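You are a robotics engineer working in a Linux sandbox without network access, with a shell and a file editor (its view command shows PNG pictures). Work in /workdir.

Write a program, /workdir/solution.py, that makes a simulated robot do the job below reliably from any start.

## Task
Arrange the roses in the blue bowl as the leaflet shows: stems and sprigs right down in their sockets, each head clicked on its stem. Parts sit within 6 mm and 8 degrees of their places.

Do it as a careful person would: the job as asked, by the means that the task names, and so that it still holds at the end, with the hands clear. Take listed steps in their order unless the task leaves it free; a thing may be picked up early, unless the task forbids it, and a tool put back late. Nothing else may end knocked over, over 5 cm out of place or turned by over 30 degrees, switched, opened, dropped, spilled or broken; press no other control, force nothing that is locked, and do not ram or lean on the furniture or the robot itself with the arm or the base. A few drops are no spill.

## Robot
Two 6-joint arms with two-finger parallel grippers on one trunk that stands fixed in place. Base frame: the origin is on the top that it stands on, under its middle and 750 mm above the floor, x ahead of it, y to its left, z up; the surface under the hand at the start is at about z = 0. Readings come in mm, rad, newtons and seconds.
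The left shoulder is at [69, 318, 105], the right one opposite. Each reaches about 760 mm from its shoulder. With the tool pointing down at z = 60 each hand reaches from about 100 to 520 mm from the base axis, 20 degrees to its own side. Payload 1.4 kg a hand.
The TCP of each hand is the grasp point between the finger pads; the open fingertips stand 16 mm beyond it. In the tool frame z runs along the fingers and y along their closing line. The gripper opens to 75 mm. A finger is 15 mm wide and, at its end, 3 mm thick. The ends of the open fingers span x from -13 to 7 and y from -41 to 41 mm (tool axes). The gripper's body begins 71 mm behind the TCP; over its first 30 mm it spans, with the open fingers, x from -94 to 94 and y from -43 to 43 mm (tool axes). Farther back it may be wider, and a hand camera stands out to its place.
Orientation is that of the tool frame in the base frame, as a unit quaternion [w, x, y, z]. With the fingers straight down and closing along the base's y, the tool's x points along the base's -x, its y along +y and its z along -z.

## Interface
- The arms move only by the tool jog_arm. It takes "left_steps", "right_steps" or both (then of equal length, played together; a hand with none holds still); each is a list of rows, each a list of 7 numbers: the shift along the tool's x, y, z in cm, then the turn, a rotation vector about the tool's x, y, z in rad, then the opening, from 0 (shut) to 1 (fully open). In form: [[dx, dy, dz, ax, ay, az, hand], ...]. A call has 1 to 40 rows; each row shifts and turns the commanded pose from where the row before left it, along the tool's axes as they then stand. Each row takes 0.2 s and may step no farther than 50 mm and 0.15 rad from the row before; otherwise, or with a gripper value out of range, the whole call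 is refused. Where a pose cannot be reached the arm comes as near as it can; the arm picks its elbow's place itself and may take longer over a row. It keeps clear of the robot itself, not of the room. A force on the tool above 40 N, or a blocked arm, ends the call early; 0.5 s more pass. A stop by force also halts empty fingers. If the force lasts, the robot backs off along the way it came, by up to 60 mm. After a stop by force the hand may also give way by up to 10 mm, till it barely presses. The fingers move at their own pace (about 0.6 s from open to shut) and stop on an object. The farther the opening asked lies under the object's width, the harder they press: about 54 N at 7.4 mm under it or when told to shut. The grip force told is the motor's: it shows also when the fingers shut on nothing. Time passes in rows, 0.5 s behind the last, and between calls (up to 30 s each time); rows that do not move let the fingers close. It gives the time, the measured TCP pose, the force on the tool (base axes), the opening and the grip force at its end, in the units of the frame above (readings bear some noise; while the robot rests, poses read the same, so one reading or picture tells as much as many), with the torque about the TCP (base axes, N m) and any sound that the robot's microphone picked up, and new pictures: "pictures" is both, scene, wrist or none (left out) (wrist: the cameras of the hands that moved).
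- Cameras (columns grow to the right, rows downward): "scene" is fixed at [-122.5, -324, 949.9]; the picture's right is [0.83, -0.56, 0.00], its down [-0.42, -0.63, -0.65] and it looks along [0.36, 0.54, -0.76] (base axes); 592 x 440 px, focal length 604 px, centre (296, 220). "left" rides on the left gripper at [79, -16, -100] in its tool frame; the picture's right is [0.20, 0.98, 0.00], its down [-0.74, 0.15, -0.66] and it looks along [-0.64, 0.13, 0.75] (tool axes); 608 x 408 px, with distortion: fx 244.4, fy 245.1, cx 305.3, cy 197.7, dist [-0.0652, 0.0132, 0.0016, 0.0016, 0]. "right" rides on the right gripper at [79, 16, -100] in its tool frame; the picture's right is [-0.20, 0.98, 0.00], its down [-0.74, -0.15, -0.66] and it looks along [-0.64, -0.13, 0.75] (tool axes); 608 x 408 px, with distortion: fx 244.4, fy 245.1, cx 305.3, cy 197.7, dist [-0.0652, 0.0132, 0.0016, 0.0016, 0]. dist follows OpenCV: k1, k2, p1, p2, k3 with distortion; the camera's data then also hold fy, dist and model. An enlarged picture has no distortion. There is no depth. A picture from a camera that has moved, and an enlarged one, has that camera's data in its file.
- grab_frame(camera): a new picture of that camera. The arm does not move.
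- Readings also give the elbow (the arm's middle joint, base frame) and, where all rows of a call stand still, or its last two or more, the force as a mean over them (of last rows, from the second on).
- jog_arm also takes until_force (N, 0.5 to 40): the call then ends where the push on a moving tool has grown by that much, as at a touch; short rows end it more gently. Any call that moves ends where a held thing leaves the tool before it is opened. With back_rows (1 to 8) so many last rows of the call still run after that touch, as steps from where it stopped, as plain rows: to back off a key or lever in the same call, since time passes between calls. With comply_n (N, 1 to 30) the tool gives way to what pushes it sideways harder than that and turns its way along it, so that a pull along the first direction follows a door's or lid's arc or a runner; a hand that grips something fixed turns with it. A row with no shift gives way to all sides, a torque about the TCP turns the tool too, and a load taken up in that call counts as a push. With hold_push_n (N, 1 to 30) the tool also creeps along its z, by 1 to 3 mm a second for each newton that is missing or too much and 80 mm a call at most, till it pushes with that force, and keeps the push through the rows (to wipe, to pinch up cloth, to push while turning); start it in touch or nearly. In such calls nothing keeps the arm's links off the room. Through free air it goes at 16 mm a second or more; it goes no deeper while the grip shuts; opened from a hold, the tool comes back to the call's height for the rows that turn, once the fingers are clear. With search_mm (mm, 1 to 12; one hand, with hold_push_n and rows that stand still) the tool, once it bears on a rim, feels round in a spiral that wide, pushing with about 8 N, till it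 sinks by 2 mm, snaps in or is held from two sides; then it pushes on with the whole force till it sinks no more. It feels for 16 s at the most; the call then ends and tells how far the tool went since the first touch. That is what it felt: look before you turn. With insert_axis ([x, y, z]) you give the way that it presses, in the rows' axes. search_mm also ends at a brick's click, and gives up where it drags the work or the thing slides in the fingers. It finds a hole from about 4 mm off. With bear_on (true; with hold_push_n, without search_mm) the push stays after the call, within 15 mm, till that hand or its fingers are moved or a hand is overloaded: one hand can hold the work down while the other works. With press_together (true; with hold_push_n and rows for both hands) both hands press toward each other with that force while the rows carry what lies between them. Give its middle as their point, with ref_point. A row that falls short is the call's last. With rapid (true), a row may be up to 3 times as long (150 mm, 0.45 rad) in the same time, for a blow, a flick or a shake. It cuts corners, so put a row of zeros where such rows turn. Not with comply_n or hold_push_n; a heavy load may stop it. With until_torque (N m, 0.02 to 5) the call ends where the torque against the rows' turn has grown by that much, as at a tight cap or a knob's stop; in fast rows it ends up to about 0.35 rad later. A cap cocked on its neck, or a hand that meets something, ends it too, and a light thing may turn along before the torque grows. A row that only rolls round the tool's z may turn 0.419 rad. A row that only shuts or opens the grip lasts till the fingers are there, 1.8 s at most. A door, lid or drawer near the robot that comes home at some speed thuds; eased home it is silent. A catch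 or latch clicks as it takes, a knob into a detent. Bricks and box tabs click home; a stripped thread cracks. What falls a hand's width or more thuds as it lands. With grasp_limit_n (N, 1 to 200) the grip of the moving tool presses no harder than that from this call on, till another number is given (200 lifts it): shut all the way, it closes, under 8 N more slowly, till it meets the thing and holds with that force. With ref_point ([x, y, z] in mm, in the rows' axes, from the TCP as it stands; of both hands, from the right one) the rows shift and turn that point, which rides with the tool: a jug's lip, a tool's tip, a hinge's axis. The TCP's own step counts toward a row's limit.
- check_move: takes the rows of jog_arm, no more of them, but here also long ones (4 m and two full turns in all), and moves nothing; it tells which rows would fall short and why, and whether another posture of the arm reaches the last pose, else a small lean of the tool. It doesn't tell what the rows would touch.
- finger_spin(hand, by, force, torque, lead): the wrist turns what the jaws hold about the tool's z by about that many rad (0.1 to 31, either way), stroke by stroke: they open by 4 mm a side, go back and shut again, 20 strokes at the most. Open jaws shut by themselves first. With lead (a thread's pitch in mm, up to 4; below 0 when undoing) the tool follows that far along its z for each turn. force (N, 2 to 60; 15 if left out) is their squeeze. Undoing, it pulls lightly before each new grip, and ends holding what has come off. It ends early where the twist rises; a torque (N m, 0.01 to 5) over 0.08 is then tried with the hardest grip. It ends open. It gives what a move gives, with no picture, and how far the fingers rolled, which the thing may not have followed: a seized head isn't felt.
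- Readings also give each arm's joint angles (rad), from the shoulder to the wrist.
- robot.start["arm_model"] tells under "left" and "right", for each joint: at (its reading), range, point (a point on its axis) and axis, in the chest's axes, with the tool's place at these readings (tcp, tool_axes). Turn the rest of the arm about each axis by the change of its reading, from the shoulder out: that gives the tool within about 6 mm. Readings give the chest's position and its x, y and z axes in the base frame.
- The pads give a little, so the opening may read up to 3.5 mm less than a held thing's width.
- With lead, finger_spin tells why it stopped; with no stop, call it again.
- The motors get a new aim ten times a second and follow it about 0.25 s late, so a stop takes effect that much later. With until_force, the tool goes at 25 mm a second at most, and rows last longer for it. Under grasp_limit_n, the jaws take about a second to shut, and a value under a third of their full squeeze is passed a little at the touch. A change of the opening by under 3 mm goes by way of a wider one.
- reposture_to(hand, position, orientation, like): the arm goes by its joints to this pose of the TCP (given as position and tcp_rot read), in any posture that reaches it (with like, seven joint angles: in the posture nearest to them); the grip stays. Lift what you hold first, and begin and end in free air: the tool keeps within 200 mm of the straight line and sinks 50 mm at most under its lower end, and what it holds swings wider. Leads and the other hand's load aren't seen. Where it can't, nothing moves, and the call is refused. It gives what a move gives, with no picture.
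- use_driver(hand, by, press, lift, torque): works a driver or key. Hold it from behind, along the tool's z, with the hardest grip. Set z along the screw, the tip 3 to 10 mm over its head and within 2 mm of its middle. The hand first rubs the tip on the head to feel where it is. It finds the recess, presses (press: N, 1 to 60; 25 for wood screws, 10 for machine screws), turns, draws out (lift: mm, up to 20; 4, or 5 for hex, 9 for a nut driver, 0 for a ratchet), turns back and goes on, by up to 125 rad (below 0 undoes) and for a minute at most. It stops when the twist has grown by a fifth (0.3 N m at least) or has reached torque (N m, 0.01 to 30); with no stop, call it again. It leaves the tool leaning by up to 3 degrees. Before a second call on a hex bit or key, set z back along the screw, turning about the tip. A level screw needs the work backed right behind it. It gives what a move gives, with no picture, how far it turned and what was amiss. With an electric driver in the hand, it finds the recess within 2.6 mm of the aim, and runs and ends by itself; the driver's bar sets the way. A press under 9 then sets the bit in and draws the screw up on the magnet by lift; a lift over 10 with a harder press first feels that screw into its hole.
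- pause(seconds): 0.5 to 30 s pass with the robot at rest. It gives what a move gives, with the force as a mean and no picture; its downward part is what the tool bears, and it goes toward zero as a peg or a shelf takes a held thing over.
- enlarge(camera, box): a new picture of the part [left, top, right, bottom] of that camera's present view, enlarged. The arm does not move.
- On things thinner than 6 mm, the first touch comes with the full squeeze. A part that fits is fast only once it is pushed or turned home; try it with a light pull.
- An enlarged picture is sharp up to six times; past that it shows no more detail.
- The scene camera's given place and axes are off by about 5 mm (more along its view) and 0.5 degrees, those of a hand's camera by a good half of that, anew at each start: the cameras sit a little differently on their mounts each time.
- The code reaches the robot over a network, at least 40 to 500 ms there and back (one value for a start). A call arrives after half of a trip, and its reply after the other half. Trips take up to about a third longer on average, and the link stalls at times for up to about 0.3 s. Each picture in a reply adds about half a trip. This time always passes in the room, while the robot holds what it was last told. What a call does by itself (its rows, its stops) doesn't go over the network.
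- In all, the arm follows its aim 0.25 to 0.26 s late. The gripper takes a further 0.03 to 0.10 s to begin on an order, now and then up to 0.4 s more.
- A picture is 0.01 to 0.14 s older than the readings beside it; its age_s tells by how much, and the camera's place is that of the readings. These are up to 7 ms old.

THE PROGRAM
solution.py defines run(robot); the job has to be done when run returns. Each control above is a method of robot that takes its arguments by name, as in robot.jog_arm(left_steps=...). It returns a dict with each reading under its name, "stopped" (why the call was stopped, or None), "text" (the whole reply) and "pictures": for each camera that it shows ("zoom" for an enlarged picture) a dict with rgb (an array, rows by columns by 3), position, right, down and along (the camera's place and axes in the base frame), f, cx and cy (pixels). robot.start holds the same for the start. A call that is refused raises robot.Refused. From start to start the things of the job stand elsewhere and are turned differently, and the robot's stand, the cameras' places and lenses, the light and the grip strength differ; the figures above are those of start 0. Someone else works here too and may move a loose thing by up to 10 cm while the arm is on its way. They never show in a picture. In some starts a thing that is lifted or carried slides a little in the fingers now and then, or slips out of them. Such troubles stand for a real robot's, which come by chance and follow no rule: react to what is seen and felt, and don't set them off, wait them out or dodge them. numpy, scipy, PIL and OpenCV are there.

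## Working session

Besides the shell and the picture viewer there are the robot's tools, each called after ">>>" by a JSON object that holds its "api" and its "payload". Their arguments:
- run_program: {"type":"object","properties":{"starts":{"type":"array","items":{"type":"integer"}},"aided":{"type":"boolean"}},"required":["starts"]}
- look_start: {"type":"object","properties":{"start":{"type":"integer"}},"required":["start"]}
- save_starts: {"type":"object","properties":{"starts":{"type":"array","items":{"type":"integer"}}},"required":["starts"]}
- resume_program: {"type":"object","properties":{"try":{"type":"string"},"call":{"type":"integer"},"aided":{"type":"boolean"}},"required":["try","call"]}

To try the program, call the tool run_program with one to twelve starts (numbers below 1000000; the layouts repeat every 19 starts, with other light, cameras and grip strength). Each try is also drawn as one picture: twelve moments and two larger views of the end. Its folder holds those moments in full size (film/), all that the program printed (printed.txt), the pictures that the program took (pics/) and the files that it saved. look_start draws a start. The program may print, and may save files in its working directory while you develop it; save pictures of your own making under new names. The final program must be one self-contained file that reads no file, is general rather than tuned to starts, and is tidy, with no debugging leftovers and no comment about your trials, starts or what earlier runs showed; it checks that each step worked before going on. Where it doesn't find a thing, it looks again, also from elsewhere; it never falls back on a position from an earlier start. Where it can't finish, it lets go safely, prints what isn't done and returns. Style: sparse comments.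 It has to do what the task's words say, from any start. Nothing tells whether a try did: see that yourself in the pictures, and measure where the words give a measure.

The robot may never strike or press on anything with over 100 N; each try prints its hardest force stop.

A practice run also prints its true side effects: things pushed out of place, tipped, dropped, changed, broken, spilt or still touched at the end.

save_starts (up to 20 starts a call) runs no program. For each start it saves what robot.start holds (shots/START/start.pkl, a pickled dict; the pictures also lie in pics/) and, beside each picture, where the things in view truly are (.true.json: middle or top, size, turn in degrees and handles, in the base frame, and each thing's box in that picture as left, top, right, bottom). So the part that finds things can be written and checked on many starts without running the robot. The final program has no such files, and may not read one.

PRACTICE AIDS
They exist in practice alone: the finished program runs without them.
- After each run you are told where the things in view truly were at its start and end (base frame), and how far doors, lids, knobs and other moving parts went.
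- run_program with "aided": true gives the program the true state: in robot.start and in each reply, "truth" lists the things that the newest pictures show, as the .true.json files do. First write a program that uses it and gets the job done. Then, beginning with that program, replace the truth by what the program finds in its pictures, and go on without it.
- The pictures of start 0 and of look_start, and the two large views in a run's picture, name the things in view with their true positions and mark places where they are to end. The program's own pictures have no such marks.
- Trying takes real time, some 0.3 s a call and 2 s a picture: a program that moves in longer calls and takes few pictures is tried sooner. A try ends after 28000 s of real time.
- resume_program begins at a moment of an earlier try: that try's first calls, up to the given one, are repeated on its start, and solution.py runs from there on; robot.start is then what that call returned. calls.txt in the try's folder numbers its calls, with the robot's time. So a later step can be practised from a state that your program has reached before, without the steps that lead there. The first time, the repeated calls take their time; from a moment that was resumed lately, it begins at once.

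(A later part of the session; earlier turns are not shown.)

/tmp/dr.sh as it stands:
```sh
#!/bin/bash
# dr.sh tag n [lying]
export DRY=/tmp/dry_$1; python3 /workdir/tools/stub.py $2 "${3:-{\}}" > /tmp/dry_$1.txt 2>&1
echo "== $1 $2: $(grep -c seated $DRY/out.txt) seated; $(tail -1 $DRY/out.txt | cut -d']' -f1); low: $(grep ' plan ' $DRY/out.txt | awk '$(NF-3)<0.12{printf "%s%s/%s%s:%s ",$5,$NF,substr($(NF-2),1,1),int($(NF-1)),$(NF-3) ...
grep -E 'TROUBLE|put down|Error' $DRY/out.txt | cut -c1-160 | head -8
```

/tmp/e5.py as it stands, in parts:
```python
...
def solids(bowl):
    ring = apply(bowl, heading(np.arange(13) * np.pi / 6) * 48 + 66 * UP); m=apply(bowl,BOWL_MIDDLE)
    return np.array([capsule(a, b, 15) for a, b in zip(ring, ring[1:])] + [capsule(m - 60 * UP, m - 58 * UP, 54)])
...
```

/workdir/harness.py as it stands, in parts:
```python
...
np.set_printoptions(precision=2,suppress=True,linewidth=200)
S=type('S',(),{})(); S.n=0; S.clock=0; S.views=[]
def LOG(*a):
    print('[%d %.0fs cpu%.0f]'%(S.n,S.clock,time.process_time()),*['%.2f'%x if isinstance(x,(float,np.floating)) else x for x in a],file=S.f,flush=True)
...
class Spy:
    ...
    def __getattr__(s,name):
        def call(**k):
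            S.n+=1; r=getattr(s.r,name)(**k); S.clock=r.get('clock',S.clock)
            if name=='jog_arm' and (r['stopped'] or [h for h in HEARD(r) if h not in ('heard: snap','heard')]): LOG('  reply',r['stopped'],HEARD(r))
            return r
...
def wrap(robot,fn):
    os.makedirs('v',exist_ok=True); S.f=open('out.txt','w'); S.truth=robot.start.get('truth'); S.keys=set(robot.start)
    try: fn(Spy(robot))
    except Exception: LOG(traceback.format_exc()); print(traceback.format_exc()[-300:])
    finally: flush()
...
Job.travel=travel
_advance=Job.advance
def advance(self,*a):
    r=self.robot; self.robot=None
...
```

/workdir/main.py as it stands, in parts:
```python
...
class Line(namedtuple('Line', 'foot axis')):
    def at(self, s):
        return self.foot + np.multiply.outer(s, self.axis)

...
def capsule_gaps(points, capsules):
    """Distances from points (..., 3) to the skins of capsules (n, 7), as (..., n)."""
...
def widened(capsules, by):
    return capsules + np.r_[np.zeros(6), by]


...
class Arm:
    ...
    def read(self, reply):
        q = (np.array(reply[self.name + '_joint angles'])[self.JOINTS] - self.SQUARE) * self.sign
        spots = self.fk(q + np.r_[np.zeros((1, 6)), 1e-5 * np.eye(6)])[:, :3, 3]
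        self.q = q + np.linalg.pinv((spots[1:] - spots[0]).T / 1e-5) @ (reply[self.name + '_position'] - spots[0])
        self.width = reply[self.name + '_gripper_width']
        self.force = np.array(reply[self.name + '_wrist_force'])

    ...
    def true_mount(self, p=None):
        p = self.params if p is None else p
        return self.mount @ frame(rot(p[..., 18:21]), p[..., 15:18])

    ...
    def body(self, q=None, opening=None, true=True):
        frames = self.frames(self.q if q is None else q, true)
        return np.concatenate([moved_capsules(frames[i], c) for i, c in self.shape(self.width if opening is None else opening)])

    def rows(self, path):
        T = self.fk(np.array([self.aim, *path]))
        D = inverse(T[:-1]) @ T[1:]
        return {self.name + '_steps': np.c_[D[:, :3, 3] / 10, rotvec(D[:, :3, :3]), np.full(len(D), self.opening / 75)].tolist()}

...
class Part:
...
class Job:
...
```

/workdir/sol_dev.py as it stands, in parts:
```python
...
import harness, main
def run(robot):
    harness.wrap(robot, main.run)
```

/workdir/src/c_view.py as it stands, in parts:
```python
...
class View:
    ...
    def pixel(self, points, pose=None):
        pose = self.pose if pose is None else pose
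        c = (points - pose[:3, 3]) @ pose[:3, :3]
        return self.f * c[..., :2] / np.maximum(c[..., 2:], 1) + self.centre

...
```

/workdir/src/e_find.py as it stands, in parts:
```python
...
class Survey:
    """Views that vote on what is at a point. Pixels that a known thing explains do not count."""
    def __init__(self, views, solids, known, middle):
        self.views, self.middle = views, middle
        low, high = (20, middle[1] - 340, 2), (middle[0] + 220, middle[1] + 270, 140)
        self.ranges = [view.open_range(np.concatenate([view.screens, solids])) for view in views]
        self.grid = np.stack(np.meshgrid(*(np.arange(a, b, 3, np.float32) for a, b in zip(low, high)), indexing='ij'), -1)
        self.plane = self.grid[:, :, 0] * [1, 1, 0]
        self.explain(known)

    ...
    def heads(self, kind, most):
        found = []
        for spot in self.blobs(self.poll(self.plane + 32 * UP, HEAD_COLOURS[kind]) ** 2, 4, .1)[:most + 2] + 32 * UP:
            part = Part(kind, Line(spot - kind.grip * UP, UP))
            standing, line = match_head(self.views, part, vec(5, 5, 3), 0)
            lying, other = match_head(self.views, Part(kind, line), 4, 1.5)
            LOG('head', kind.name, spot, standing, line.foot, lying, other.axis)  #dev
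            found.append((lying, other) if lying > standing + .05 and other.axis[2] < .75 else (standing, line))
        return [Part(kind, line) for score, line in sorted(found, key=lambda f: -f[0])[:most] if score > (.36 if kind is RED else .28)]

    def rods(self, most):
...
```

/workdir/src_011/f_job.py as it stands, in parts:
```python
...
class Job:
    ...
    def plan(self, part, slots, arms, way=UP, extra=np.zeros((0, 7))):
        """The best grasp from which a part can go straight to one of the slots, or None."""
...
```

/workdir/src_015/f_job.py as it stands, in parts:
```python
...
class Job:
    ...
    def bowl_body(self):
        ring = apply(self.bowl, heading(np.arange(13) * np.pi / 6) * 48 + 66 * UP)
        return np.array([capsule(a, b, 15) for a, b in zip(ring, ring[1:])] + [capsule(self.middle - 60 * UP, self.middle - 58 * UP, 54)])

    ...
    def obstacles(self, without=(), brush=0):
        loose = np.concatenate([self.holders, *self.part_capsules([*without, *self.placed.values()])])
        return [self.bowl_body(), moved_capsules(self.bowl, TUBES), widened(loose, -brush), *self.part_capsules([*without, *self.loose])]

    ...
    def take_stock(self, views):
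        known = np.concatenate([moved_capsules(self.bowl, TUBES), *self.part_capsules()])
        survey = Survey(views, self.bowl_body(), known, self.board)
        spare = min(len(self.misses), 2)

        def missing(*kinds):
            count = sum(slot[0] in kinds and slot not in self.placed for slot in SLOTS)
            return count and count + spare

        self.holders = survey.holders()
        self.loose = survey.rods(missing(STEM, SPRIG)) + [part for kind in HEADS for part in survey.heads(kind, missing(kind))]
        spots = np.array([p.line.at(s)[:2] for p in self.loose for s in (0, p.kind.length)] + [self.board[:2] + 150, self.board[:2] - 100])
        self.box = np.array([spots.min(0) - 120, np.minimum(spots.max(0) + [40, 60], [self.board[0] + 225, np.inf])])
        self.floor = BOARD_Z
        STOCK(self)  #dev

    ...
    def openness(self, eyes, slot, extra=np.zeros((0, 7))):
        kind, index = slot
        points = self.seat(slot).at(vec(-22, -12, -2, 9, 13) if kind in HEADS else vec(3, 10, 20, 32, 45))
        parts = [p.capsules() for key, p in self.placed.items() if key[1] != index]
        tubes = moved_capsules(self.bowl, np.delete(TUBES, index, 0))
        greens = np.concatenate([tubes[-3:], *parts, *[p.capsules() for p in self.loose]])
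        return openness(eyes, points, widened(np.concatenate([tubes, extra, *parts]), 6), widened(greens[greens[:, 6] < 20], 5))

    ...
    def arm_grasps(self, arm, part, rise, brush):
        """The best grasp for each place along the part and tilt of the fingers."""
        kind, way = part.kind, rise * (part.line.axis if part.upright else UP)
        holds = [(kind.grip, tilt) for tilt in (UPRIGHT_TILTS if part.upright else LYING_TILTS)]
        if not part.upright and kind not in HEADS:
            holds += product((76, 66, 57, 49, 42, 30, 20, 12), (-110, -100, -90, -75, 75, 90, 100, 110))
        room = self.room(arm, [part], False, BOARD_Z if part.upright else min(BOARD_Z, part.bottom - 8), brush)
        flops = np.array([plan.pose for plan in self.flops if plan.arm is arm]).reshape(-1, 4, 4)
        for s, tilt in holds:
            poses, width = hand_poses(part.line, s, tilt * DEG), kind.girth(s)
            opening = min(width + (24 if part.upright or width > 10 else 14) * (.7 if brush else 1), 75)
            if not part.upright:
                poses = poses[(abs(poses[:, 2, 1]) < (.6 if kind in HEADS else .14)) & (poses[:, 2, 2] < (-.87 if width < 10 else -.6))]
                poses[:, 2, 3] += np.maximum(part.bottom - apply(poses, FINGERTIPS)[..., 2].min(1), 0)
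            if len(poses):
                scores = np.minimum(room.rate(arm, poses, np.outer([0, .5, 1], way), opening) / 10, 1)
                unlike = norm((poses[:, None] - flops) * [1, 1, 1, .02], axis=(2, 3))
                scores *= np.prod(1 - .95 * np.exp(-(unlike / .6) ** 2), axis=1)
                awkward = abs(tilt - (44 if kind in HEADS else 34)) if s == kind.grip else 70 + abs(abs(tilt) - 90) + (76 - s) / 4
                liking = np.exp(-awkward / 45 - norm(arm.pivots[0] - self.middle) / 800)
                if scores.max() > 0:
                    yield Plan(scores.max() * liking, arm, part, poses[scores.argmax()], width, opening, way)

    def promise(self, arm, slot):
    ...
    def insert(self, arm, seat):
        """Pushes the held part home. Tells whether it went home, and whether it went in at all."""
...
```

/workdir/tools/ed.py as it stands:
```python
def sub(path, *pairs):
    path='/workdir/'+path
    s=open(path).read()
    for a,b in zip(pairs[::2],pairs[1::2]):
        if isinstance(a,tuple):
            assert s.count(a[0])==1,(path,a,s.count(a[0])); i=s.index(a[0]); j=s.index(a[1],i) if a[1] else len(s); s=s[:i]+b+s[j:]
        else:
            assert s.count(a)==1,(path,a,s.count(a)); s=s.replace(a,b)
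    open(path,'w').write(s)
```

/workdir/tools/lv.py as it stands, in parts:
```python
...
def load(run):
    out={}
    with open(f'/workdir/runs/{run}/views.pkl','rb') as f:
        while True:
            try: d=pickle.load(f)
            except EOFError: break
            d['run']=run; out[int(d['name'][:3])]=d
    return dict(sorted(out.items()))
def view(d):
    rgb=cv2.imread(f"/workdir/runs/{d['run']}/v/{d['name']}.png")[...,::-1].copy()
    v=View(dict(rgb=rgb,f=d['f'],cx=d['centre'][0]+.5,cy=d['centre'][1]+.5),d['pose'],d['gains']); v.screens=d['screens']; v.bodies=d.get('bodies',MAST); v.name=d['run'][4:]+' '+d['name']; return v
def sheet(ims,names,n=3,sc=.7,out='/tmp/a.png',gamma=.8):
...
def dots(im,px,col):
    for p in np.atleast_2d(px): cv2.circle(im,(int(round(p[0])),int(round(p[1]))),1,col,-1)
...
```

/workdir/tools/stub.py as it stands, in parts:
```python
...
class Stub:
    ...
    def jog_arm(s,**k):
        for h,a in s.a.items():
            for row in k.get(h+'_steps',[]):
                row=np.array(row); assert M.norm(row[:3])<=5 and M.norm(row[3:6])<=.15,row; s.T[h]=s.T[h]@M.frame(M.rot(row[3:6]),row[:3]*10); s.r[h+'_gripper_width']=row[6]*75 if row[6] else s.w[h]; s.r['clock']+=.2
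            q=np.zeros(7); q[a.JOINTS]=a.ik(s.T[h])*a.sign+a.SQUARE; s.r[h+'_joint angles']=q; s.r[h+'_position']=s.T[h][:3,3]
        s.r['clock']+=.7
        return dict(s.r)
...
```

View /tmp/a.png

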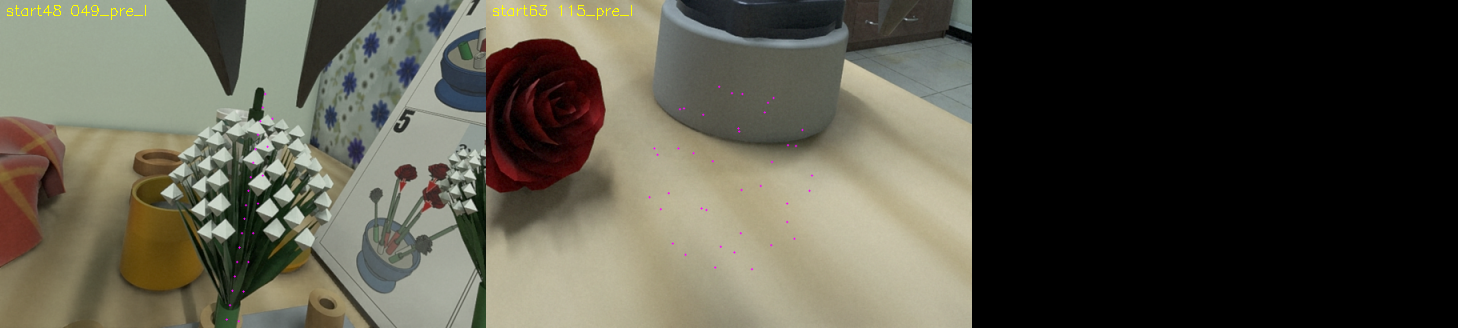

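```bash
cd /workdir && python3 - <<'E'
import sys; sys.path.insert(0,'tools')
from ed import sub
sub('src/f_job.py',
 """                scores *= np.prod(1 - .95 * np.exp(-(unlike / .6) ** 2), axis=1)
""", """                scores *= np.prod(1 - .95 * np.exp(-(unlike / .6) ** 2), axis=1)
                good = scores > 0
                if good.any():
                    eyes = (poses[good] @ arm.true_mount())[:, :3, 3] + way
                    scores[good] *= .05 + .95 * openness(eyes, part.line.at(vec(.3, .5, .7, .9) * kind.length), others, others[:0]) ** 2
""", """        flops = np.array([plan.pose""", """        others = widened(np.concatenate(self.obstacles([part])), 2)
        flops = np.array([plan.pose""",
 "survey = Survey(views, self.bowl_body(), known, self.board)",
 "survey = Survey(views, np.concatenate([self.bowl_body(), MAST] + [arm.body()[-3:] for arm in self.arms]), known, self.board)")
sub('src/e_find.py', "self.views, self.middle = views, middle", "self.views, self.solids, self.middle = views, solids, middle",
 """        return [Part(kind, line) for score, line in sorted(found, key=lambda f: -f[0])[:most] if score > (.36 if kind is RED else .28)]
""", """        parts = [Part(kind, line) for score, line in sorted(found, key=lambda f: -f[0]) if score > (.36 if kind is RED else .28)]
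        return [part for part in parts if capsule_gaps(part.spot, self.solids[-8:]).min() > 12][:most]
""")
E
grep -h " align " runs/015_*/out.txt | python3 -c "
import sys,re,numpy as np
for l in sys.stdin:
    m=re.search(r'align \[(.*?)\] slant (\S+) height (\S+)',l); v=np.array(m[1].split(),float)
    if np.linalg.norm(v)>5 or float(m[2])>5 or abs(float(m[3])-22)>4 and abs(float(m[3])-7)>3: print(l[:150].strip())
"; grep -h " push " runs/015_*/out.txt | awk '{print $5>10?"rod":"x",$6,$7}' | sort | uniq -c
```

```text
[224 365s cpu78] align [-1.1  -1.99 -0.68] slant 0.3 height 26.7 [-1.2  -0.22 -0.78] [-0.79 -0.   -0.61] 0.42
[281 461s cpu86] align [3.13 3.59 1.81] slant 0.3 height 27.3 [ 1.69  0.27 -6.77] [-0.59  0.01 -0.81] 0.48
[309 507s cpu94] align [-4.84  6.8   2.8 ] slant 1.8 height 26.1 [ 0.41  0.93 -4.19] [-0.87 -0.02 -0.49] 0.55
[503 846s cpu135] align [ 4.04 -2.64  0.2 ] slant 1.6 height 17.7 [-0.35 -0.9   1.16] [-0.69  0.03 -0.73] 0.23
[139 243s cpu46] align [1.18 0.51 0.03] slant 0.4 height 26.1 [-1.15  0.24 -1.98] [-0.59  0.   -0.81] 0.31
[236 419s cpu61] align [ 1.3  -1.49  0.76] slant 0.7 height 27.5 [-2.88 -0.09 -3.98] [-0.59 -0.02 -0.81] 0.53
[334 603s cpu79] align [ 4.12  3.39 -0.53] slant 1.9 height 24.2 [-0.42  0.01 -0.5 ] [-0.45 -0.02 -0.89] 0.40
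[422 779s cpu95] align [-4.19 -4.79  0.48] slant 1.3 height 22.0 [-1.91  0.28 -0.35] [-0.79 -0.   -0.62] 0.30
[107 180s cpu40] align [-0.98  0.15 -0.08] slant 0.4 height 26.4 [-1.4  -0.4  -2.71] [-0.59 -0.   -0.81] 0.28
[142 242s cpu44] align [-1.16  0.32 -0.18] slant 0.4 height 27.7 [-2.16  0.19 -3.7 ] [-0.58 -0.   -0.81] 0.36
[281 522s cpu68] align [-3.5   4.62  2.01] slant 2.4 height 24.8 [-0.94 -0.93 -3.35] [-0.81 -0.03 -0.59] 0.70
[345 646s cpu80] align [-4.32  1.53 -2.02] slant 2.9 height 24.8 [-0.71  0.39 -1.14] [-0.5  -0.05 -0.87] 0.80
[403 767s cpu91] align [ 6.69 -2.8   0.26] slant 1.3 height 22.4 [-1.28 -0.    2.11] [-0.68  0.02 -0.73] 0.30
[489 944s cpu125] align [ 3.24 -4.66  1.45] slant 0.3 height 22.8 [-0.01  0.15  1.48] [-0.78 -0.   -0.62] 0.30
[519 1003s cpu133] align [-6.27  5.75  5.13] slant 1.0 height 20.5 [0.24 0.36 3.77] [-0.68 -0.01 -0.74] 0.37
[598 1170s cpu149] align [ 4.78 -1.69  3.03] slant 2.1 height 23.9 [-4.38  0.88  2.22] [-0.59 -0.04 -0.81] 0.44
[77 121s cpu33] align [ 0.26 -0.11 -0.05] slant 0.4 height 26.3 [-0.98  0.23 -2.32] [-0.59 -0.   -0.81] 1.09
[106 164s cpu39] align [ 1.24 -1.03 -0.06] slant 0.3 height 26.4 [-2.27  0.08 -1.64] [-0.59 -0.01 -0.81] 0.27
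[413 693s cpu93] align [-3.72  4.51 -1.45] slant 8.2 height 27.2 [-1.21  1.74 -3.6 ] [-0.73 -0.12 -0.68] 0.41
[440 742s cpu100] align [-5.55  1.75  2.7 ] slant 2.0 height 22.4 [ 2.74  1.5  -3.53] [-0.81 -0.02 -0.58] 0.37
[470 793s cpu103] align [ 4.16 -4.3   1.  ] slant 3.8 height 20.3 [-2.84 -1.8   3.62] [-0.66  0.06 -0.75] 0.31
[282 437s cpu65] align [-8.75 -0.07 -2.58] slant 2.4 height 22.7 [ 6.66 -7.46 -1.9 ] [-0.45  0.01 -0.9 ] 0.43
[289 446s cpu66] align [ 8.96 -4.34  0.43] slant 0.5 height 10.0 [-0.65  0.03 -1.27] [-0.45  0.02 -0.89] 0.39
[357 565s cpu77] align [ 4.74 -5.82 -1.17] slant 0.3 height 19.8 [-4.31  0.84  5.59] [-0.69  0.   -0.72] 0.28
[385 612s cpu81] align [5.69 0.62 0.82] slant 2.3 height 17.8 [0.43 0.35 5.84] [-0.67 -0.01 -0.74] 0.34
[490 817s cpu112] align [10.65  2.12  0.85] slant 10.6 height 20.2 [-4.33  0.16  7.41] [-0.77 -0.07 -0.64] 0.43
[559 952s cpu126] align [ 4.12 -5.    1.69] slant 3.1 height 16.9 [3.54 0.75 2.82] [-0.7  -0.02 -0.71] 0.25
[589 996s cpu134] align [2.24 0.28 1.41] slant 0.8 height 11.4 [ 1.85 -0.49  0.59] [-0.79  0.02 -0.61] 3.00
[76 124s cpu37] align [-4.65  1.75  0.99] slant 0.3 height 22.1 [ 1.41 -0.34 -3.01] [-0.59  0.   -0.81] 0.97
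[265 476s cpu80] align [-6.17  0.43  3.56] slant 2.0 height 23.8 [ 1.7  -0.04 -0.82] [-0.88  0.01 -0.47] 0.66
[297 537s cpu86] align [-1.5   3.84  1.49] slant 1.8 height 27.3 [-0.1  -0.16 -2.03] [-0.48 -0.03 -0.88] 0.37
[835 1465s cpu333] align [ 3.88 -3.26  1.2 ] slant 2.2 height 23.8 [-2.88  0.48  4.35] [-0.77 -0.01 -0.64] 0.30
[860 1509s cpu337] align [1.71 5.59 2.5 ] slant 1.3 height 15.8 [-2.13 -0.16  4.16] [-0.67  0.01 -0.74] 0.25awk: cmd. line:1: {print $5>10?"rod":"x",$6,$7}
awk: cmd. line:1:             ^ syntax error
```

```bash
cd /workdir && python3 - <<'E'
import sys; sys.path.insert(0,'tools')
from ed import sub
sub('src/e_find.py', "capsule_gaps(part.spot, self.solids[-8:]).min() > 12]", "capsule_gaps(part.spot, self.solids).min() > 6]")
sub('harness.py', "            S.n+=1; r=getattr(s.r,name)(**k); S.clock=r.get('clock',S.clock)\n",
"""            if name=='jog_arm' and S.slip is not None:
                key=[x for x in k if x.endswith('_steps')][0]; rows=k[key]
                if rows[0][6]==0 and len(rows)>3:
                    if S.slip<len(rows):
                        z=[0]*6; S.n+=1; r=s.r.jog_arm(**{key:rows[:S.slip]+[z+[0]]*2}); w=r[key[:-6]+'_gripper_width']
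                        LOG('FAULT: let go at',r[key[:-6]+'_position'],w); S.n+=2; s.r.jog_arm(**{key:[z+[min((w+9)/75,1)]]*4}); r=s.r.jog_arm(**{key:[z+[0]]})
                        r['stopped']='let go for a test'; S.slip=None; return r
                    S.slip-=len(rows)
            S.n+=1; r=getattr(s.r,name)(**k); S.clock=r.get('clock',S.clock)
""", "S.views=[]\n", "S.views=[]; S.slip=None; S.rate=0; S.left=0\n",
"_advance=Job.advance\n", """_grasp=Job.grasp
def grasp(self,plan):
    S.slip=None; ok=_grasp(self,plan)
    if ok and S.left and S.rng.random()<S.rate: S.slip=int(S.rng.integers(2,24)); S.left-=1
    return ok
Job.grasp=grasp
_stage=Job.stage
def stage(self,*a):
    _stage(self,*a)
    if S.slip is not None: S.slip=None; S.left+=1
Job.stage=stage
_advance=Job.advance
""", "S.keys=set(robot.start)\n", "S.keys=set(robot.start); S.rng=np.random.default_rng(int(robot.start['pictures']['scene']['rgb'].sum()))\n")
open('sol_slip.py','w').write(open('sol_dev.py').read().replace("def run(robot):\n","def run(robot):\n    harness.S.rate,harness.S.left=.3,3\n"))
E
./build.sh; (/tmp/dr.sh a 8 "{2:((149,45,10),(.74,.67,0.13))}" & /tmp/dr.sh b 10; wait); cp sol_slip.py solution.py
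```

```text
== b 10: 15 seated; [425 616s cpu44; low:  w: 
== a 8: 15 seated; [433 611s cpu47; low: sprig6/l110:0.00 sprig6/l70:0.03  w: 
[262 358s cpu30] put down Line(foot=array([426.91, 152.93,  10.48]), axis=array([0.03, 0.99, 0.13])) 0 4.07
```

>>> {"api": "run_program", "payload": {"starts": [84,57,59,64], "aided": true}}

```text
start 84: the program ran to its end; ended at 1511 s after 957 calls; force stops 0; side effects: none; picture: runs/016_start84/film.png
truly, at the start (base frame, mm): rose stem middle [242.0, 361.0, 69.0], turned -90.0 degrees; rose stem middle [294.0, 361.0, 69.0], turned -90.0 degrees; green sprig middle [508.0, 289.0, 16.0], turned 133.0 degrees; rose stem middle [346.0, 361.0, 69.0], turned -90.0 degrees; rose stem middle [398.0, 361.0, 69.0], turned -90.0 degrees; green sprig middle [427.0, 299.0, 68.0], turned -90.0 degrees; rose stem middle [450.0, 361.0, 69.0], turned -90.0 degrees; rose stem middle [502.0, 361.0, 69.0], turned -90.0 degrees; green sprig middle [422.0, 126.0, 68.0], turned -90.0 degrees; red rose head middle [251.0, 88.0, 30.0], turned 4.0 degrees; white rose head middle [330.0, 54.0, 30.0], turned -50.0 degrees; red rose head middle [496.0, 54.0, 30.0], turned -10.0 degrees; white rose head middle [413.0, 54.0, 30.0], turned 30.0 degrees; red rose head middle [496.0, 137.0, 30.0], turned 70.0 degrees; white rose head middle [496.0, 220.0, 30.0], turned 110.0 degrees; red cloth napkin middle [305.0, 558.0, 20.0], its own corners [[343.0, 545.0, 1.0], [339.0, 443.0, 1.0], [367.0, 500.0, 24.0], [301.0, 664.0, 1.0]], 20% lying open
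truly, at the end (base frame, mm): rose stem middle [305.0, 184.0, 128.0], turned -136.0 degrees; rose stem middle [422.0, 288.0, 11.0], turned 28.0 degrees; green sprig middle [380.0, 206.0, 120.0], turned 5.0 degrees; rose stem middle [347.0, 154.0, 120.0], turned -131.0 degrees; rose stem middle [342.0, 206.0, 128.0], turned -135.0 degrees; green sprig middle [286.0, 152.0, 120.0], turned -174.0 degrees; rose stem middle [257.0, 206.0, 120.0], turned -142.0 degrees; rose stem middle [305.0, 228.0, 128.0], turned -162.0 degrees; green sprig middle [286.0, 260.0, 120.0], turned -93.0 degrees; red rose head middle [296.0, 169.0, 199.0], turned -28.0 degrees; white rose head middle [330.0, 54.0, 30.0], turned -50.0 degrees; red rose head middle [360.0, 206.0, 199.0], turned 5.0 degrees; white rose head middle [366.0, 119.0, 182.0], turned 55.0 degrees; red rose head middle [296.0, 243.0, 199.0], turned 111.0 degrees; white rose head middle [218.0, 206.0, 182.0], turned 8.0 degrees; red cloth napkin middle [305.0, 558.0, 20.0], its own corners [[343.0, 545.0, 1.0], [339.0, 443.0, 1.0], [367.0, 500.0, 24.0], [301.0, 664.0, 1.0]], 20% lying open
the left arm was stopped: let go for a test
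the left arm was stopped: let go for a test
the left arm was stopped: let go for a test
no free way for the left arm
no free way for the left arm
no free way for the left arm
there is no place to lay the stem down
the fingers missed the stem
Not done: a stem for a white socket
Not done: a white head for a white socket

start 57: the program ran to its end; ended at 2321 s after 1268 calls; force stops 0; side effects: none; picture: runs/016_start57/film.png
truly, at the start (base frame, mm): rose stem middle [242.0, 361.0, 69.0], turned -90.0 degrees; rose stem middle [294.0, 361.0, 69.0], turned -90.0 degrees; green sprig middle [497.0, 292.0, 68.0], turned -90.0 degrees; rose stem middle [346.0, 361.0, 69.0], turned -90.0 degrees; rose stem middle [398.0, 361.0, 69.0], turned -90.0 degrees; green sprig middle [427.0, 301.0, 68.0], turned -93.0 degrees; rose stem middle [450.0, 361.0, 69.0], turned -90.0 degrees; rose stem middle [502.0, 361.0, 69.0], turned -90.0 degrees; green sprig middle [422.0, 126.0, 68.0], turned -90.0 degrees; red rose head middle [146.0, 67.0, 22.0], turned -57.0 degrees; white rose head middle [330.0, 54.0, 30.0], turned -50.0 degrees; red rose head middle [496.0, 54.0, 30.0], turned -10.0 degrees; white rose head middle [413.0, 54.0, 30.0], turned 30.0 degrees; red rose head middle [496.0, 137.0, 30.0], turned 70.0 degrees; white rose head middle [484.0, 233.0, 30.0], turned 68.0 degrees; red cloth napkin middle [305.0, 558.0, 20.0], its own corners [[343.0, 545.0, 1.0], [339.0, 443.0, 1.0], [367.0, 500.0, 24.0], [301.0, 664.0, 1.0]], 20% lying open
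truly, at the end (base frame, mm): rose stem middle [303.0, 163.0, 128.0], turned -110.0 degrees; rose stem middle [322.0, 201.0, 128.0], turned -71.0 degrees; green sprig middle [353.0, 222.0, 120.0], turned -61.0 degrees; rose stem middle [354.0, 161.0, 120.0], turned -84.0 degrees; rose stem middle [278.0, 199.0, 128.0], turned -110.0 degrees; green sprig middle [245.0, 216.0, 120.0], turned -58.0 degrees; rose stem middle [298.0, 248.0, 120.0], turned -30.0 degrees; rose stem middle [250.0, 155.0, 120.0], turned -13.0 degrees; green sprig middle [341.0, 92.0, 18.0], turned -122.0 degrees; red rose head middle [88.0, 117.0, 22.0], turned -166.0 degrees; white rose head middle [390.0, 144.0, 182.0], turned 4.0 degrees; red rose head middle [337.0, 211.0, 199.0], turned -36.0 degrees; white rose head middle [297.0, 287.0, 182.0], turned 43.0 degrees; red rose head middle [262.0, 206.0, 199.0], turned 36.0 degrees; white rose head middle [217.0, 134.0, 182.0], turned 26.0 degrees; red cloth napkin middle [305.0, 558.0, 20.0], its own corners [[343.0, 545.0, 1.0], [339.0, 443.0, 1.0], [367.0, 500.0, 24.0], [301.0, 664.0, 1.0]], 20% lying open
the sprig does not come to lie over its seat
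the left arm was stopped: let go for a test
the sprig does not show over its seat
the sprig does not come to lie over its seat
there is no place to lay the sprig down
there is no place to lay the sprig down
there is no place to lay the sprig down
there is no place to lay the sprig down
there is no place to lay the sprig down
something is in the way of the right hand
the left arm was stopped: let go for a test
no red head is within reach
no red head is within reach
no red head is within reach
no red head is within reach
no red head is within reach
no red head is within reach
no red head is within reach
no red head is within reach
Not done: a red head for a red socket

start 59: the program ran to its end; ended at 1524 s after 753 calls; force stops 0; side effects: none; picture: runs/016_start59/film.png
truly, at the start (base frame, mm): rose stem middle [242.0, 411.0, 69.0], turned -90.0 degrees; rose stem middle [294.0, 411.0, 69.0], turned -90.0 degrees; green sprig middle [497.0, 342.0, 68.0], turned -90.0 degrees; rose stem middle [346.0, 411.0, 69.0], turned -90.0 degrees; rose stem middle [398.0, 411.0, 69.0], turned -90.0 degrees; green sprig middle [427.0, 349.0, 68.0], turned -90.0 degrees; rose stem middle [450.0, 411.0, 69.0], turned -90.0 degrees; rose stem middle [502.0, 411.0, 69.0], turned -90.0 degrees; green sprig middle [422.0, 176.0, 68.0], turned -90.0 degrees; red rose head middle [134.0, 196.0, 22.0], turned -25.0 degrees; white rose head middle [330.0, 104.0, 30.0], turned -50.0 degrees; red rose head middle [497.0, 82.0, 30.0], turned -176.0 degrees; white rose head middle [413.0, 104.0, 30.0], turned 30.0 degrees; red rose head middle [496.0, 187.0, 30.0], turned 70.0 degrees; white rose head middle [496.0, 270.0, 30.0], turned 110.0 degrees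; red cloth napkin middle [305.0, 608.0, 20.0], its own corners [[343.0, 595.0, 1.0], [339.0, 493.0, 1.0], [367.0, 550.0, 24.0], [301.0, 714.0, 1.0]], 20% lying open
truly, at the end (base frame, mm): rose stem middle [320.0, 325.0, 11.0], turned -67.0 degrees; rose stem middle [304.0, 235.0, 128.0], turned -123.0 degrees; green sprig middle [380.0, 256.0, 120.0], turned -71.0 degrees; rose stem middle [348.0, 308.0, 120.0], turned -40.0 degrees; rose stem middle [342.0, 256.0, 128.0], turned -61.0 degrees; green sprig middle [285.0, 202.0, 120.0], turned -84.0 degrees; rose stem middle [347.0, 204.0, 120.0], turned -144.0 degrees; rose stem middle [305.0, 277.0, 128.0], turned -52.0 degrees; green sprig middle [339.0, 151.0, 18.0], turned 95.0 degrees; red rose head middle [295.0, 220.0, 199.0], turned -101.0 degrees; white rose head middle [330.0, 104.0, 30.0], turned -50.0 degrees; red rose head middle [360.0, 256.0, 199.0], turned 139.0 degrees; white rose head middle [367.0, 170.0, 182.0], turned 5.0 degrees; red rose head middle [295.0, 293.0, 199.0], turned 151.0 degrees; white rose head middle [368.0, 341.0, 182.0], turned 165.0 degrees; red cloth napkin middle [305.0, 608.0, 20.0], its own corners [[343.0, 595.0, 1.0], [339.0, 493.0, 1.0], [367.0, 550.0, 24.0], [301.0, 714.0, 1.0]], 20% lying open
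the left arm was stopped: let go for a test
there is no place to lay the stem down
the left arm was stopped: let go for a test
there is no place to lay the stem down
there is no place to lay the stem down
there is no place to lay the stem down
there is no place to lay the stem down
there is no place to lay the stem down
the left arm was stopped: let go for a test
no free way for the left arm
no free way for the left arm
no free way for the left arm
there is no place to lay the sprig down
no free way for the left arm
no free way for the left arm
no free way for the left arm
there is no place to lay the sprig down
Not done: a stem for a white socket
Not done: a sprig for a green socket
Not done: a white head for a white socket

start 64: the program ran to its end; ended at 1595 s after 932 calls; force stops 0; side effects: none; picture: runs/016_start64/film.png
truly, at the start (base frame, mm): rose stem middle [242.0, 361.0, 69.0], turned -90.0 degrees; rose stem middle [294.0, 361.0, 69.0], turned -90.0 degrees; green sprig middle [497.0, 292.0, 68.0], turned -90.0 degrees; rose stem middle [346.0, 361.0, 69.0], turned -90.0 degrees; rose stem middle [398.0, 361.0, 69.0], turned -90.0 degrees; green sprig middle [427.0, 299.0, 68.0], turned -90.0 degrees; rose stem middle [450.0, 361.0, 69.0], turned -90.0 degrees; rose stem middle [502.0, 361.0, 69.0], turned -90.0 degrees; green sprig middle [422.0, 126.0, 68.0], turned -90.0 degrees; red rose head middle [145.0, -21.0, 22.0], turned 161.0 degrees; white rose head middle [330.0, 54.0, 30.0], turned -50.0 degrees; red rose head middle [496.0, 54.0, 30.0], turned -10.0 degrees; white rose head middle [413.0, 54.0, 30.0], turned 30.0 degrees; red rose head middle [496.0, 137.0, 30.0], turned 70.0 degrees; white rose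 head middle [496.0, 220.0, 30.0], turned 110.0 degrees; red cloth napkin middle [305.0, 558.0, 20.0], its own corners [[343.0, 545.0, 1.0], [339.0, 443.0, 1.0], [367.0, 500.0, 24.0], [301.0, 664.0, 1.0]], 20% lying open
truly, at the end (base frame, mm): rose stem middle [342.0, 205.0, 128.0], turned -97.0 degrees; rose stem middle [347.0, 258.0, 120.0], turned -37.0 degrees; green sprig middle [380.0, 206.0, 120.0], turned -73.0 degrees; rose stem middle [304.0, 227.0, 128.0], turned -52.0 degrees; rose stem middle [347.0, 154.0, 120.0], turned 147.0 degrees; green sprig middle [286.0, 260.0, 120.0], turned 75.0 degrees; rose stem middle [257.0, 207.0, 120.0], turned -124.0 degrees; rose stem middle [304.0, 185.0, 128.0], turned -125.0 degrees; green sprig middle [285.0, 152.0, 120.0], turned 55.0 degrees; red rose head middle [294.0, 243.0, 199.0], turned -99.0 degrees; white rose head middle [365.0, 119.0, 182.0], turned 23.0 degrees; red rose head middle [360.0, 205.0, 199.0], turned 6.0 degrees; white rose head middle [368.0, 291.0, 182.0], turned 48.0 degrees; red rose head middle [295.0, 169.0, 199.0], turned 151.0 degrees; white rose head middle [218.0, 207.0, 182.0], turned 8.0 degrees; red cloth napkin middle [305.0, 558.0, 20.0], its own corners [[343.0, 545.0, 1.0], [337.0, 441.0, 1.0], [366.0, 500.0, 24.0], [301.0, 664.0, 1.0]], 21% lying open
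the left arm was stopped: let go for a test
the left arm was stopped: let go for a test
the left arm was stopped: stopped in row 1 (left hand): the held thing left the tool; the commanded pose is now the measured one
the left arm was stopped: let go for a test
there is no place to lay the sprig down
no sprig is to be seen
the right arm was stopped: stopped in row 4 (left hand): the held thing left the tool; the commanded pose is now the measured one
there is no place to lay the sprig down
```

```bash
cd /workdir && grep -n -m1 "plan sprig" runs/016_start57/out.txt; awk '/plan sprig/{f=1} f' runs/016_start57/out.txt | grep -v " rod \| head \|stands\|route" | head -100 | cut -c1-190
```

```text
161:[261 419s cpu43] plan sprig [483.57 289.6    8.  ] 0.15 left 52.00 6
[261 419s cpu43] plan sprig [483.57 289.6    8.  ] 0.15 left 52.00 6
[267 431s cpu43] sight [-1.01 -1.27 -0.04]
[270 435s cpu43] grip 29.40
[271 437s cpu44] stage 6 left 5.88 3.91
[275 445s cpu44]   sight 0 [] []
[276 445s cpu44]   sight 1 [(5, -1.11), (60, 0.97), (0, 3.82)] []
[277 445s cpu44]   sight 2 [(5, -3.62), (60, -0.62), (0, 2.75)] []
[277 445s cpu44] align [-0.86  5.68  0.5 ] slant 3.3 height 23.6 [-2.63  0.14  1.54] [-0.81 -0.05 -0.58] 0.73
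[279 450s cpu44]   sight 0 [] []
[280 450s cpu44]   sight 1 [(5, -0.08), (60, 0.01), (0, 0.0)] []
[281 450s cpu44]   sight 2 [(5, -0.11), (60, 0.15), (0, -0.25)] []
[284 455s cpu44] fix right 0 False 0.00
[284 455s cpu45] fix right 10 False 2.14
[284 455s cpu45]   sight 3 [] []
[287 462s cpu45]   sight 4 [(5, -0.22), (60, 0.02), (0, 0.23)] []
[287 462s cpu45] align [-1.03  0.13  0.6 ] slant 0.3 height 7.5 [-2.68 -0.1   1.6 ] [-0.81 -0.05 -0.58] 0.37
[289 467s cpu45] push 12 0.00 0.00 reached 1.2 [ 0.86 -0.2  -0.5 ] [1.6 0.  5.9] 29.40   
[290 469s cpu45] push 12 0.00 0.70 reached 4.5 [-0.09  0.22  0.05] [-0.5 -0.1  1.2] 29.40    
[292 474s cpu45] push 12 0.00 0.00 reached 0.7 [ 0.65 -0.64 -0.38] [-0.4  0.9  4. ] 29.40      
[293 476s cpu45] push 12 0.00 0.70 reached 1.0 [ 0.65 -1.11 -0.37] [0.3 1.4 2.9] 29.40       
[296 483s cpu46] push 12 0.00 0.00 reached 11.8 [ 1.08  0.41 -0.62] [2.8 0.6 0.9] 29.40          
[297 485s cpu46] push 28.60 0.00 0.00 reached 26.7 [ 0.97  0.84 -0.56] [ 3.5 -0.4  1.9] 29.40           
[298 488s cpu46] push 27.73 3 0 reached 27.6 [ 0.51  1.01 -0.29] [-3.1  2.3 -2.9] 29.40            
[303 492s cpu46] lean [0, 2] [ 0.79 -1.82 -0.48]
[303 492s cpu46] seated sprig 6
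[303 492s cpu47] plan sprig [415.19 296.37   8.  ] 0.53 left 28.00 8
[306 496s cpu47] sight [ 0.13  1.12 -0.  ]
[310 503s cpu47] grip 29.40
[311 505s cpu48] stage 8 left 15.24 3.39
[315 521s cpu48]   sight 0 [] []
[316 521s cpu48]   sight 1 [(5, -2.29), (51, -2.82), (0, 1.23)] []
[317 521s cpu48]   sight 2 [(5, -6.84), (51, -8.81)] []
[317 521s cpu48] align [-6.41  2.53 -0.59] slant 2.5 height 21.4 [  4.19 -12.72  -1.99] [-0.46 -0.04 -0.89] 0.43
[320 526s cpu49]   sight 0 [] []
[321 526s cpu49]   sight 1 [(5, 1.57), (60, 1.45), (0, -0.98)] []
[322 526s cpu49]   sight 2 [] []
[325 530s cpu49]   sight 3 [] []
[330 542s cpu50]   sight 4 [(5, 2.62), (60, 6.56), (0, -1.95)] []
[330 542s cpu50] align [ 3.96 -1.07  0.61] slant 4.0 height 5.8 [ 0.58 -2.96  1.37] [-0.5   0.02 -0.87] 0.27
[333 547s cpu51]   sight 0 [(5, -4.33), (60, -3.7)] []
[334 547s cpu51]   sight 1 [(5, -4.4), (60, -7.01)] []
[334 547s cpu51] align [1.   8.18 4.37] slant 2.3 height 6.2 [11.51 -1.16 -4.84] [-0.46  0.   -0.89] 0.32
[335 550s cpu51]   sight 0 [] []
[336 550s cpu51]   sight 1 [(5, -4.81), (60, -7.27)] []
[337 550s cpu51] fix None 0 False 0.00
[337 550s cpu51] fix None 10 False 11.85
[337 550s cpu51]   sight 2 [] []
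[340 565s cpu57]   sight 3 [(5, -6.26), (60, -7.25), (0, -0.46)] []
[340 565s cpu57] align [-7.15 -0.43 -2.29] slant 2.6 height 4.6 [ 14.6  -13.21  -3.8 ] [-0.44 -0.04 -0.9 ] 0.22
[342 569s cpu57]   sight 0 [] []
[343 569s cpu57]   sight 1 [(5, -0.07), (60, -0.27), (0, -0.69)] []
[344 569s cpu57]   sight 2 [(5, -4.64), (60, -7.45)] []
[344 569s cpu57] align [-4.28  3.33  0.42] slant 2.2 height 4.5 [ 21.91 -19.13  -4.25] [-0.41 -0.06 -0.91] 0.39
[345 572s cpu57] TROUBLE the sprig does not come to lie over its seat
[355 591s cpu58] stage 7 left 6.93 3.93
[359 602s cpu58]   sight 0 [] []
[360 602s cpu58]   sight 1 [(5, 13.04), (60, 16.28), (0, 5.8)] []
[361 602s cpu58]   sight 2 [(5, 11.18), (60, 13.75)] []
[364 607s cpu58]   sight 3 [(5, -0.45), (60, -0.99), (0, 9.75)] []
[364 607s cpu58] align [16.83  8.45  0.62] slant 4.2 height 28.9 [ 1.33 -1.6  -2.45] [-0.46 -0.01 -0.89] 0.38
[366 610s cpu58]   sight 0 [(5, 0.03), (60, -0.63)] []
[367 610s cpu59]   sight 1 [(5, 0.18), (60, -0.03), (0, 0.24)] []
[367 610s cpu59] align [ 0.43 -0.87  0.56] slant 0.8 height 6.7 [ 0.35 -0.39 -2.15] [-0.47  0.   -0.88] 0.53
[370 617s cpu59] push 12 0.00 0.00 reached 11.4 [-0.2  -0.59  0.24] [0.2 1.8 1. ] 29.40    
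[371 619s cpu59] push 28.60 0.00 0.00 reached 26.9 [-0.1  -0.88  0.41] [0.5 2.2 2.1] 29.40     
[372 621s cpu59] push 27.87 3 0 reached 27.1 [-0.34 -1.05  0.43] [-1.2  0.5  3.6] 29.40      
[377 625s cpu59] lean [2, 2] [-1.57  3.13 -2.12]
[377 625s cpu59] seated sprig 7
[377 625s cpu59] plan sprig [409.02 124.65   8.  ] 0.25 left 28.00 8
[382 637s cpu59] sight [ 1.86 -4.53 -0.08]
[386 644s cpu59] grip 29.40
[387 646s cpu60] stage 8 left 16.22 2.80
[389 646s cpu61] FAULT: let go at [348.4, 36.7, 228.0] 29.40
[391 646s cpu61] TROUBLE the left arm was stopped: let go for a test
[412 680s cpu63] fix left 9 False 1.25
[446 727s cpu77] stock 7 spr [331 -18   2][-0.83  0.55  0.13]; red [134  65   1]; red [484 134   9]; red [485  51  10]; whi [317  51  10]; whi [401  51  11]; whi [471 230   9]
[446 727s cpu77] plan sprig [331.23 -18.44   2.06] 0.05 right 44.00 8
[449 744s cpu78] sight [-4.65 -9.34  1.63]
[454 752s cpu78] grip 25.50
[455 754s cpu78] stage 8 right 16.09 3.86
[462 770s cpu78]   sight 0 [(5, 5.98), (60, 2.69), (0, -0.88)] []
[463 770s cpu78]   sight 1 [] []
[464 770s cpu78] fix None 0 False 0.00
[464 770s cpu79] fix None 10 False 0.00
[464 770s cpu79]   sight 2 [] []
[464 770s cpu79] align [ 5.34 -3.33 -0.12] slant 2.9 height 24.0 [ 4.79 -1.73  2.91] [ 0.67 -0.05 -0.74] 3.00
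[467 776s cpu79]   sight 0 [] []
[468 776s cpu79]   sight 1 [] []
[469 776s cpu79] fix None 0 False 0.00
[469 776s cpu79] fix None 10 False 19.30
[469 776s cpu79]   sight 2 [] []
[472 785s cpu80]   sight 3 [] []
[475 794s cpu81]   sight 4 [] []
[475 794s cpu81] TROUBLE the sprig does not show over its seat
[483 812s cpu81] stage 8 right 15.60 3.86
[488 826s cpu81]   sight 0 [(5, -10.48), (60, -7.4)] []
[489 826s cpu81]   sight 1 [] []
[490 826s cpu81] fix None 0 False 0.00
[490 826s cpu82] fix None 10 False 12.25
[490 826s cpu82]   sight 2 [] []
```

```bash
cd /workdir && cat > tools/aim.py <<'E'
"""aim.py RUN call0 call1 [ncols scale]: aim views with the held line (magenta) and the seat"""
import sys; sys.path.insert(0,'/workdir/tools')
from lv import *
D=load(sys.argv[1]); a,b=int(sys.argv[2]),int(sys.argv[3]); ims=[];names=[]
for d in D.values():
    if a<=d['call']<=b and 'wide' not in d['name']:
        v=view(d); im=v.rgb.copy()
        for h in d['held']:
            if h: dots(im,v.pixel(h.line.at(np.arange(0,h.kind.length,5.))),(255,0,255))
        if 'pre' in d['name']:
            for p in d['loose']: dots(im,v.pixel(p.line.at(np.arange(0,p.kind.length,5.))),(0,255,255))
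        ims.append(im); names.append('%d '%d['call']+d['name'])
sheet(ims,names,int(sys.argv[4]) if len(sys.argv)>4 else 4,float(sys.argv[5]) if len(sys.argv)>5 else .65)
E
python3 tools/aim.py 016_start57 315 344
```

```text
(no output)
```

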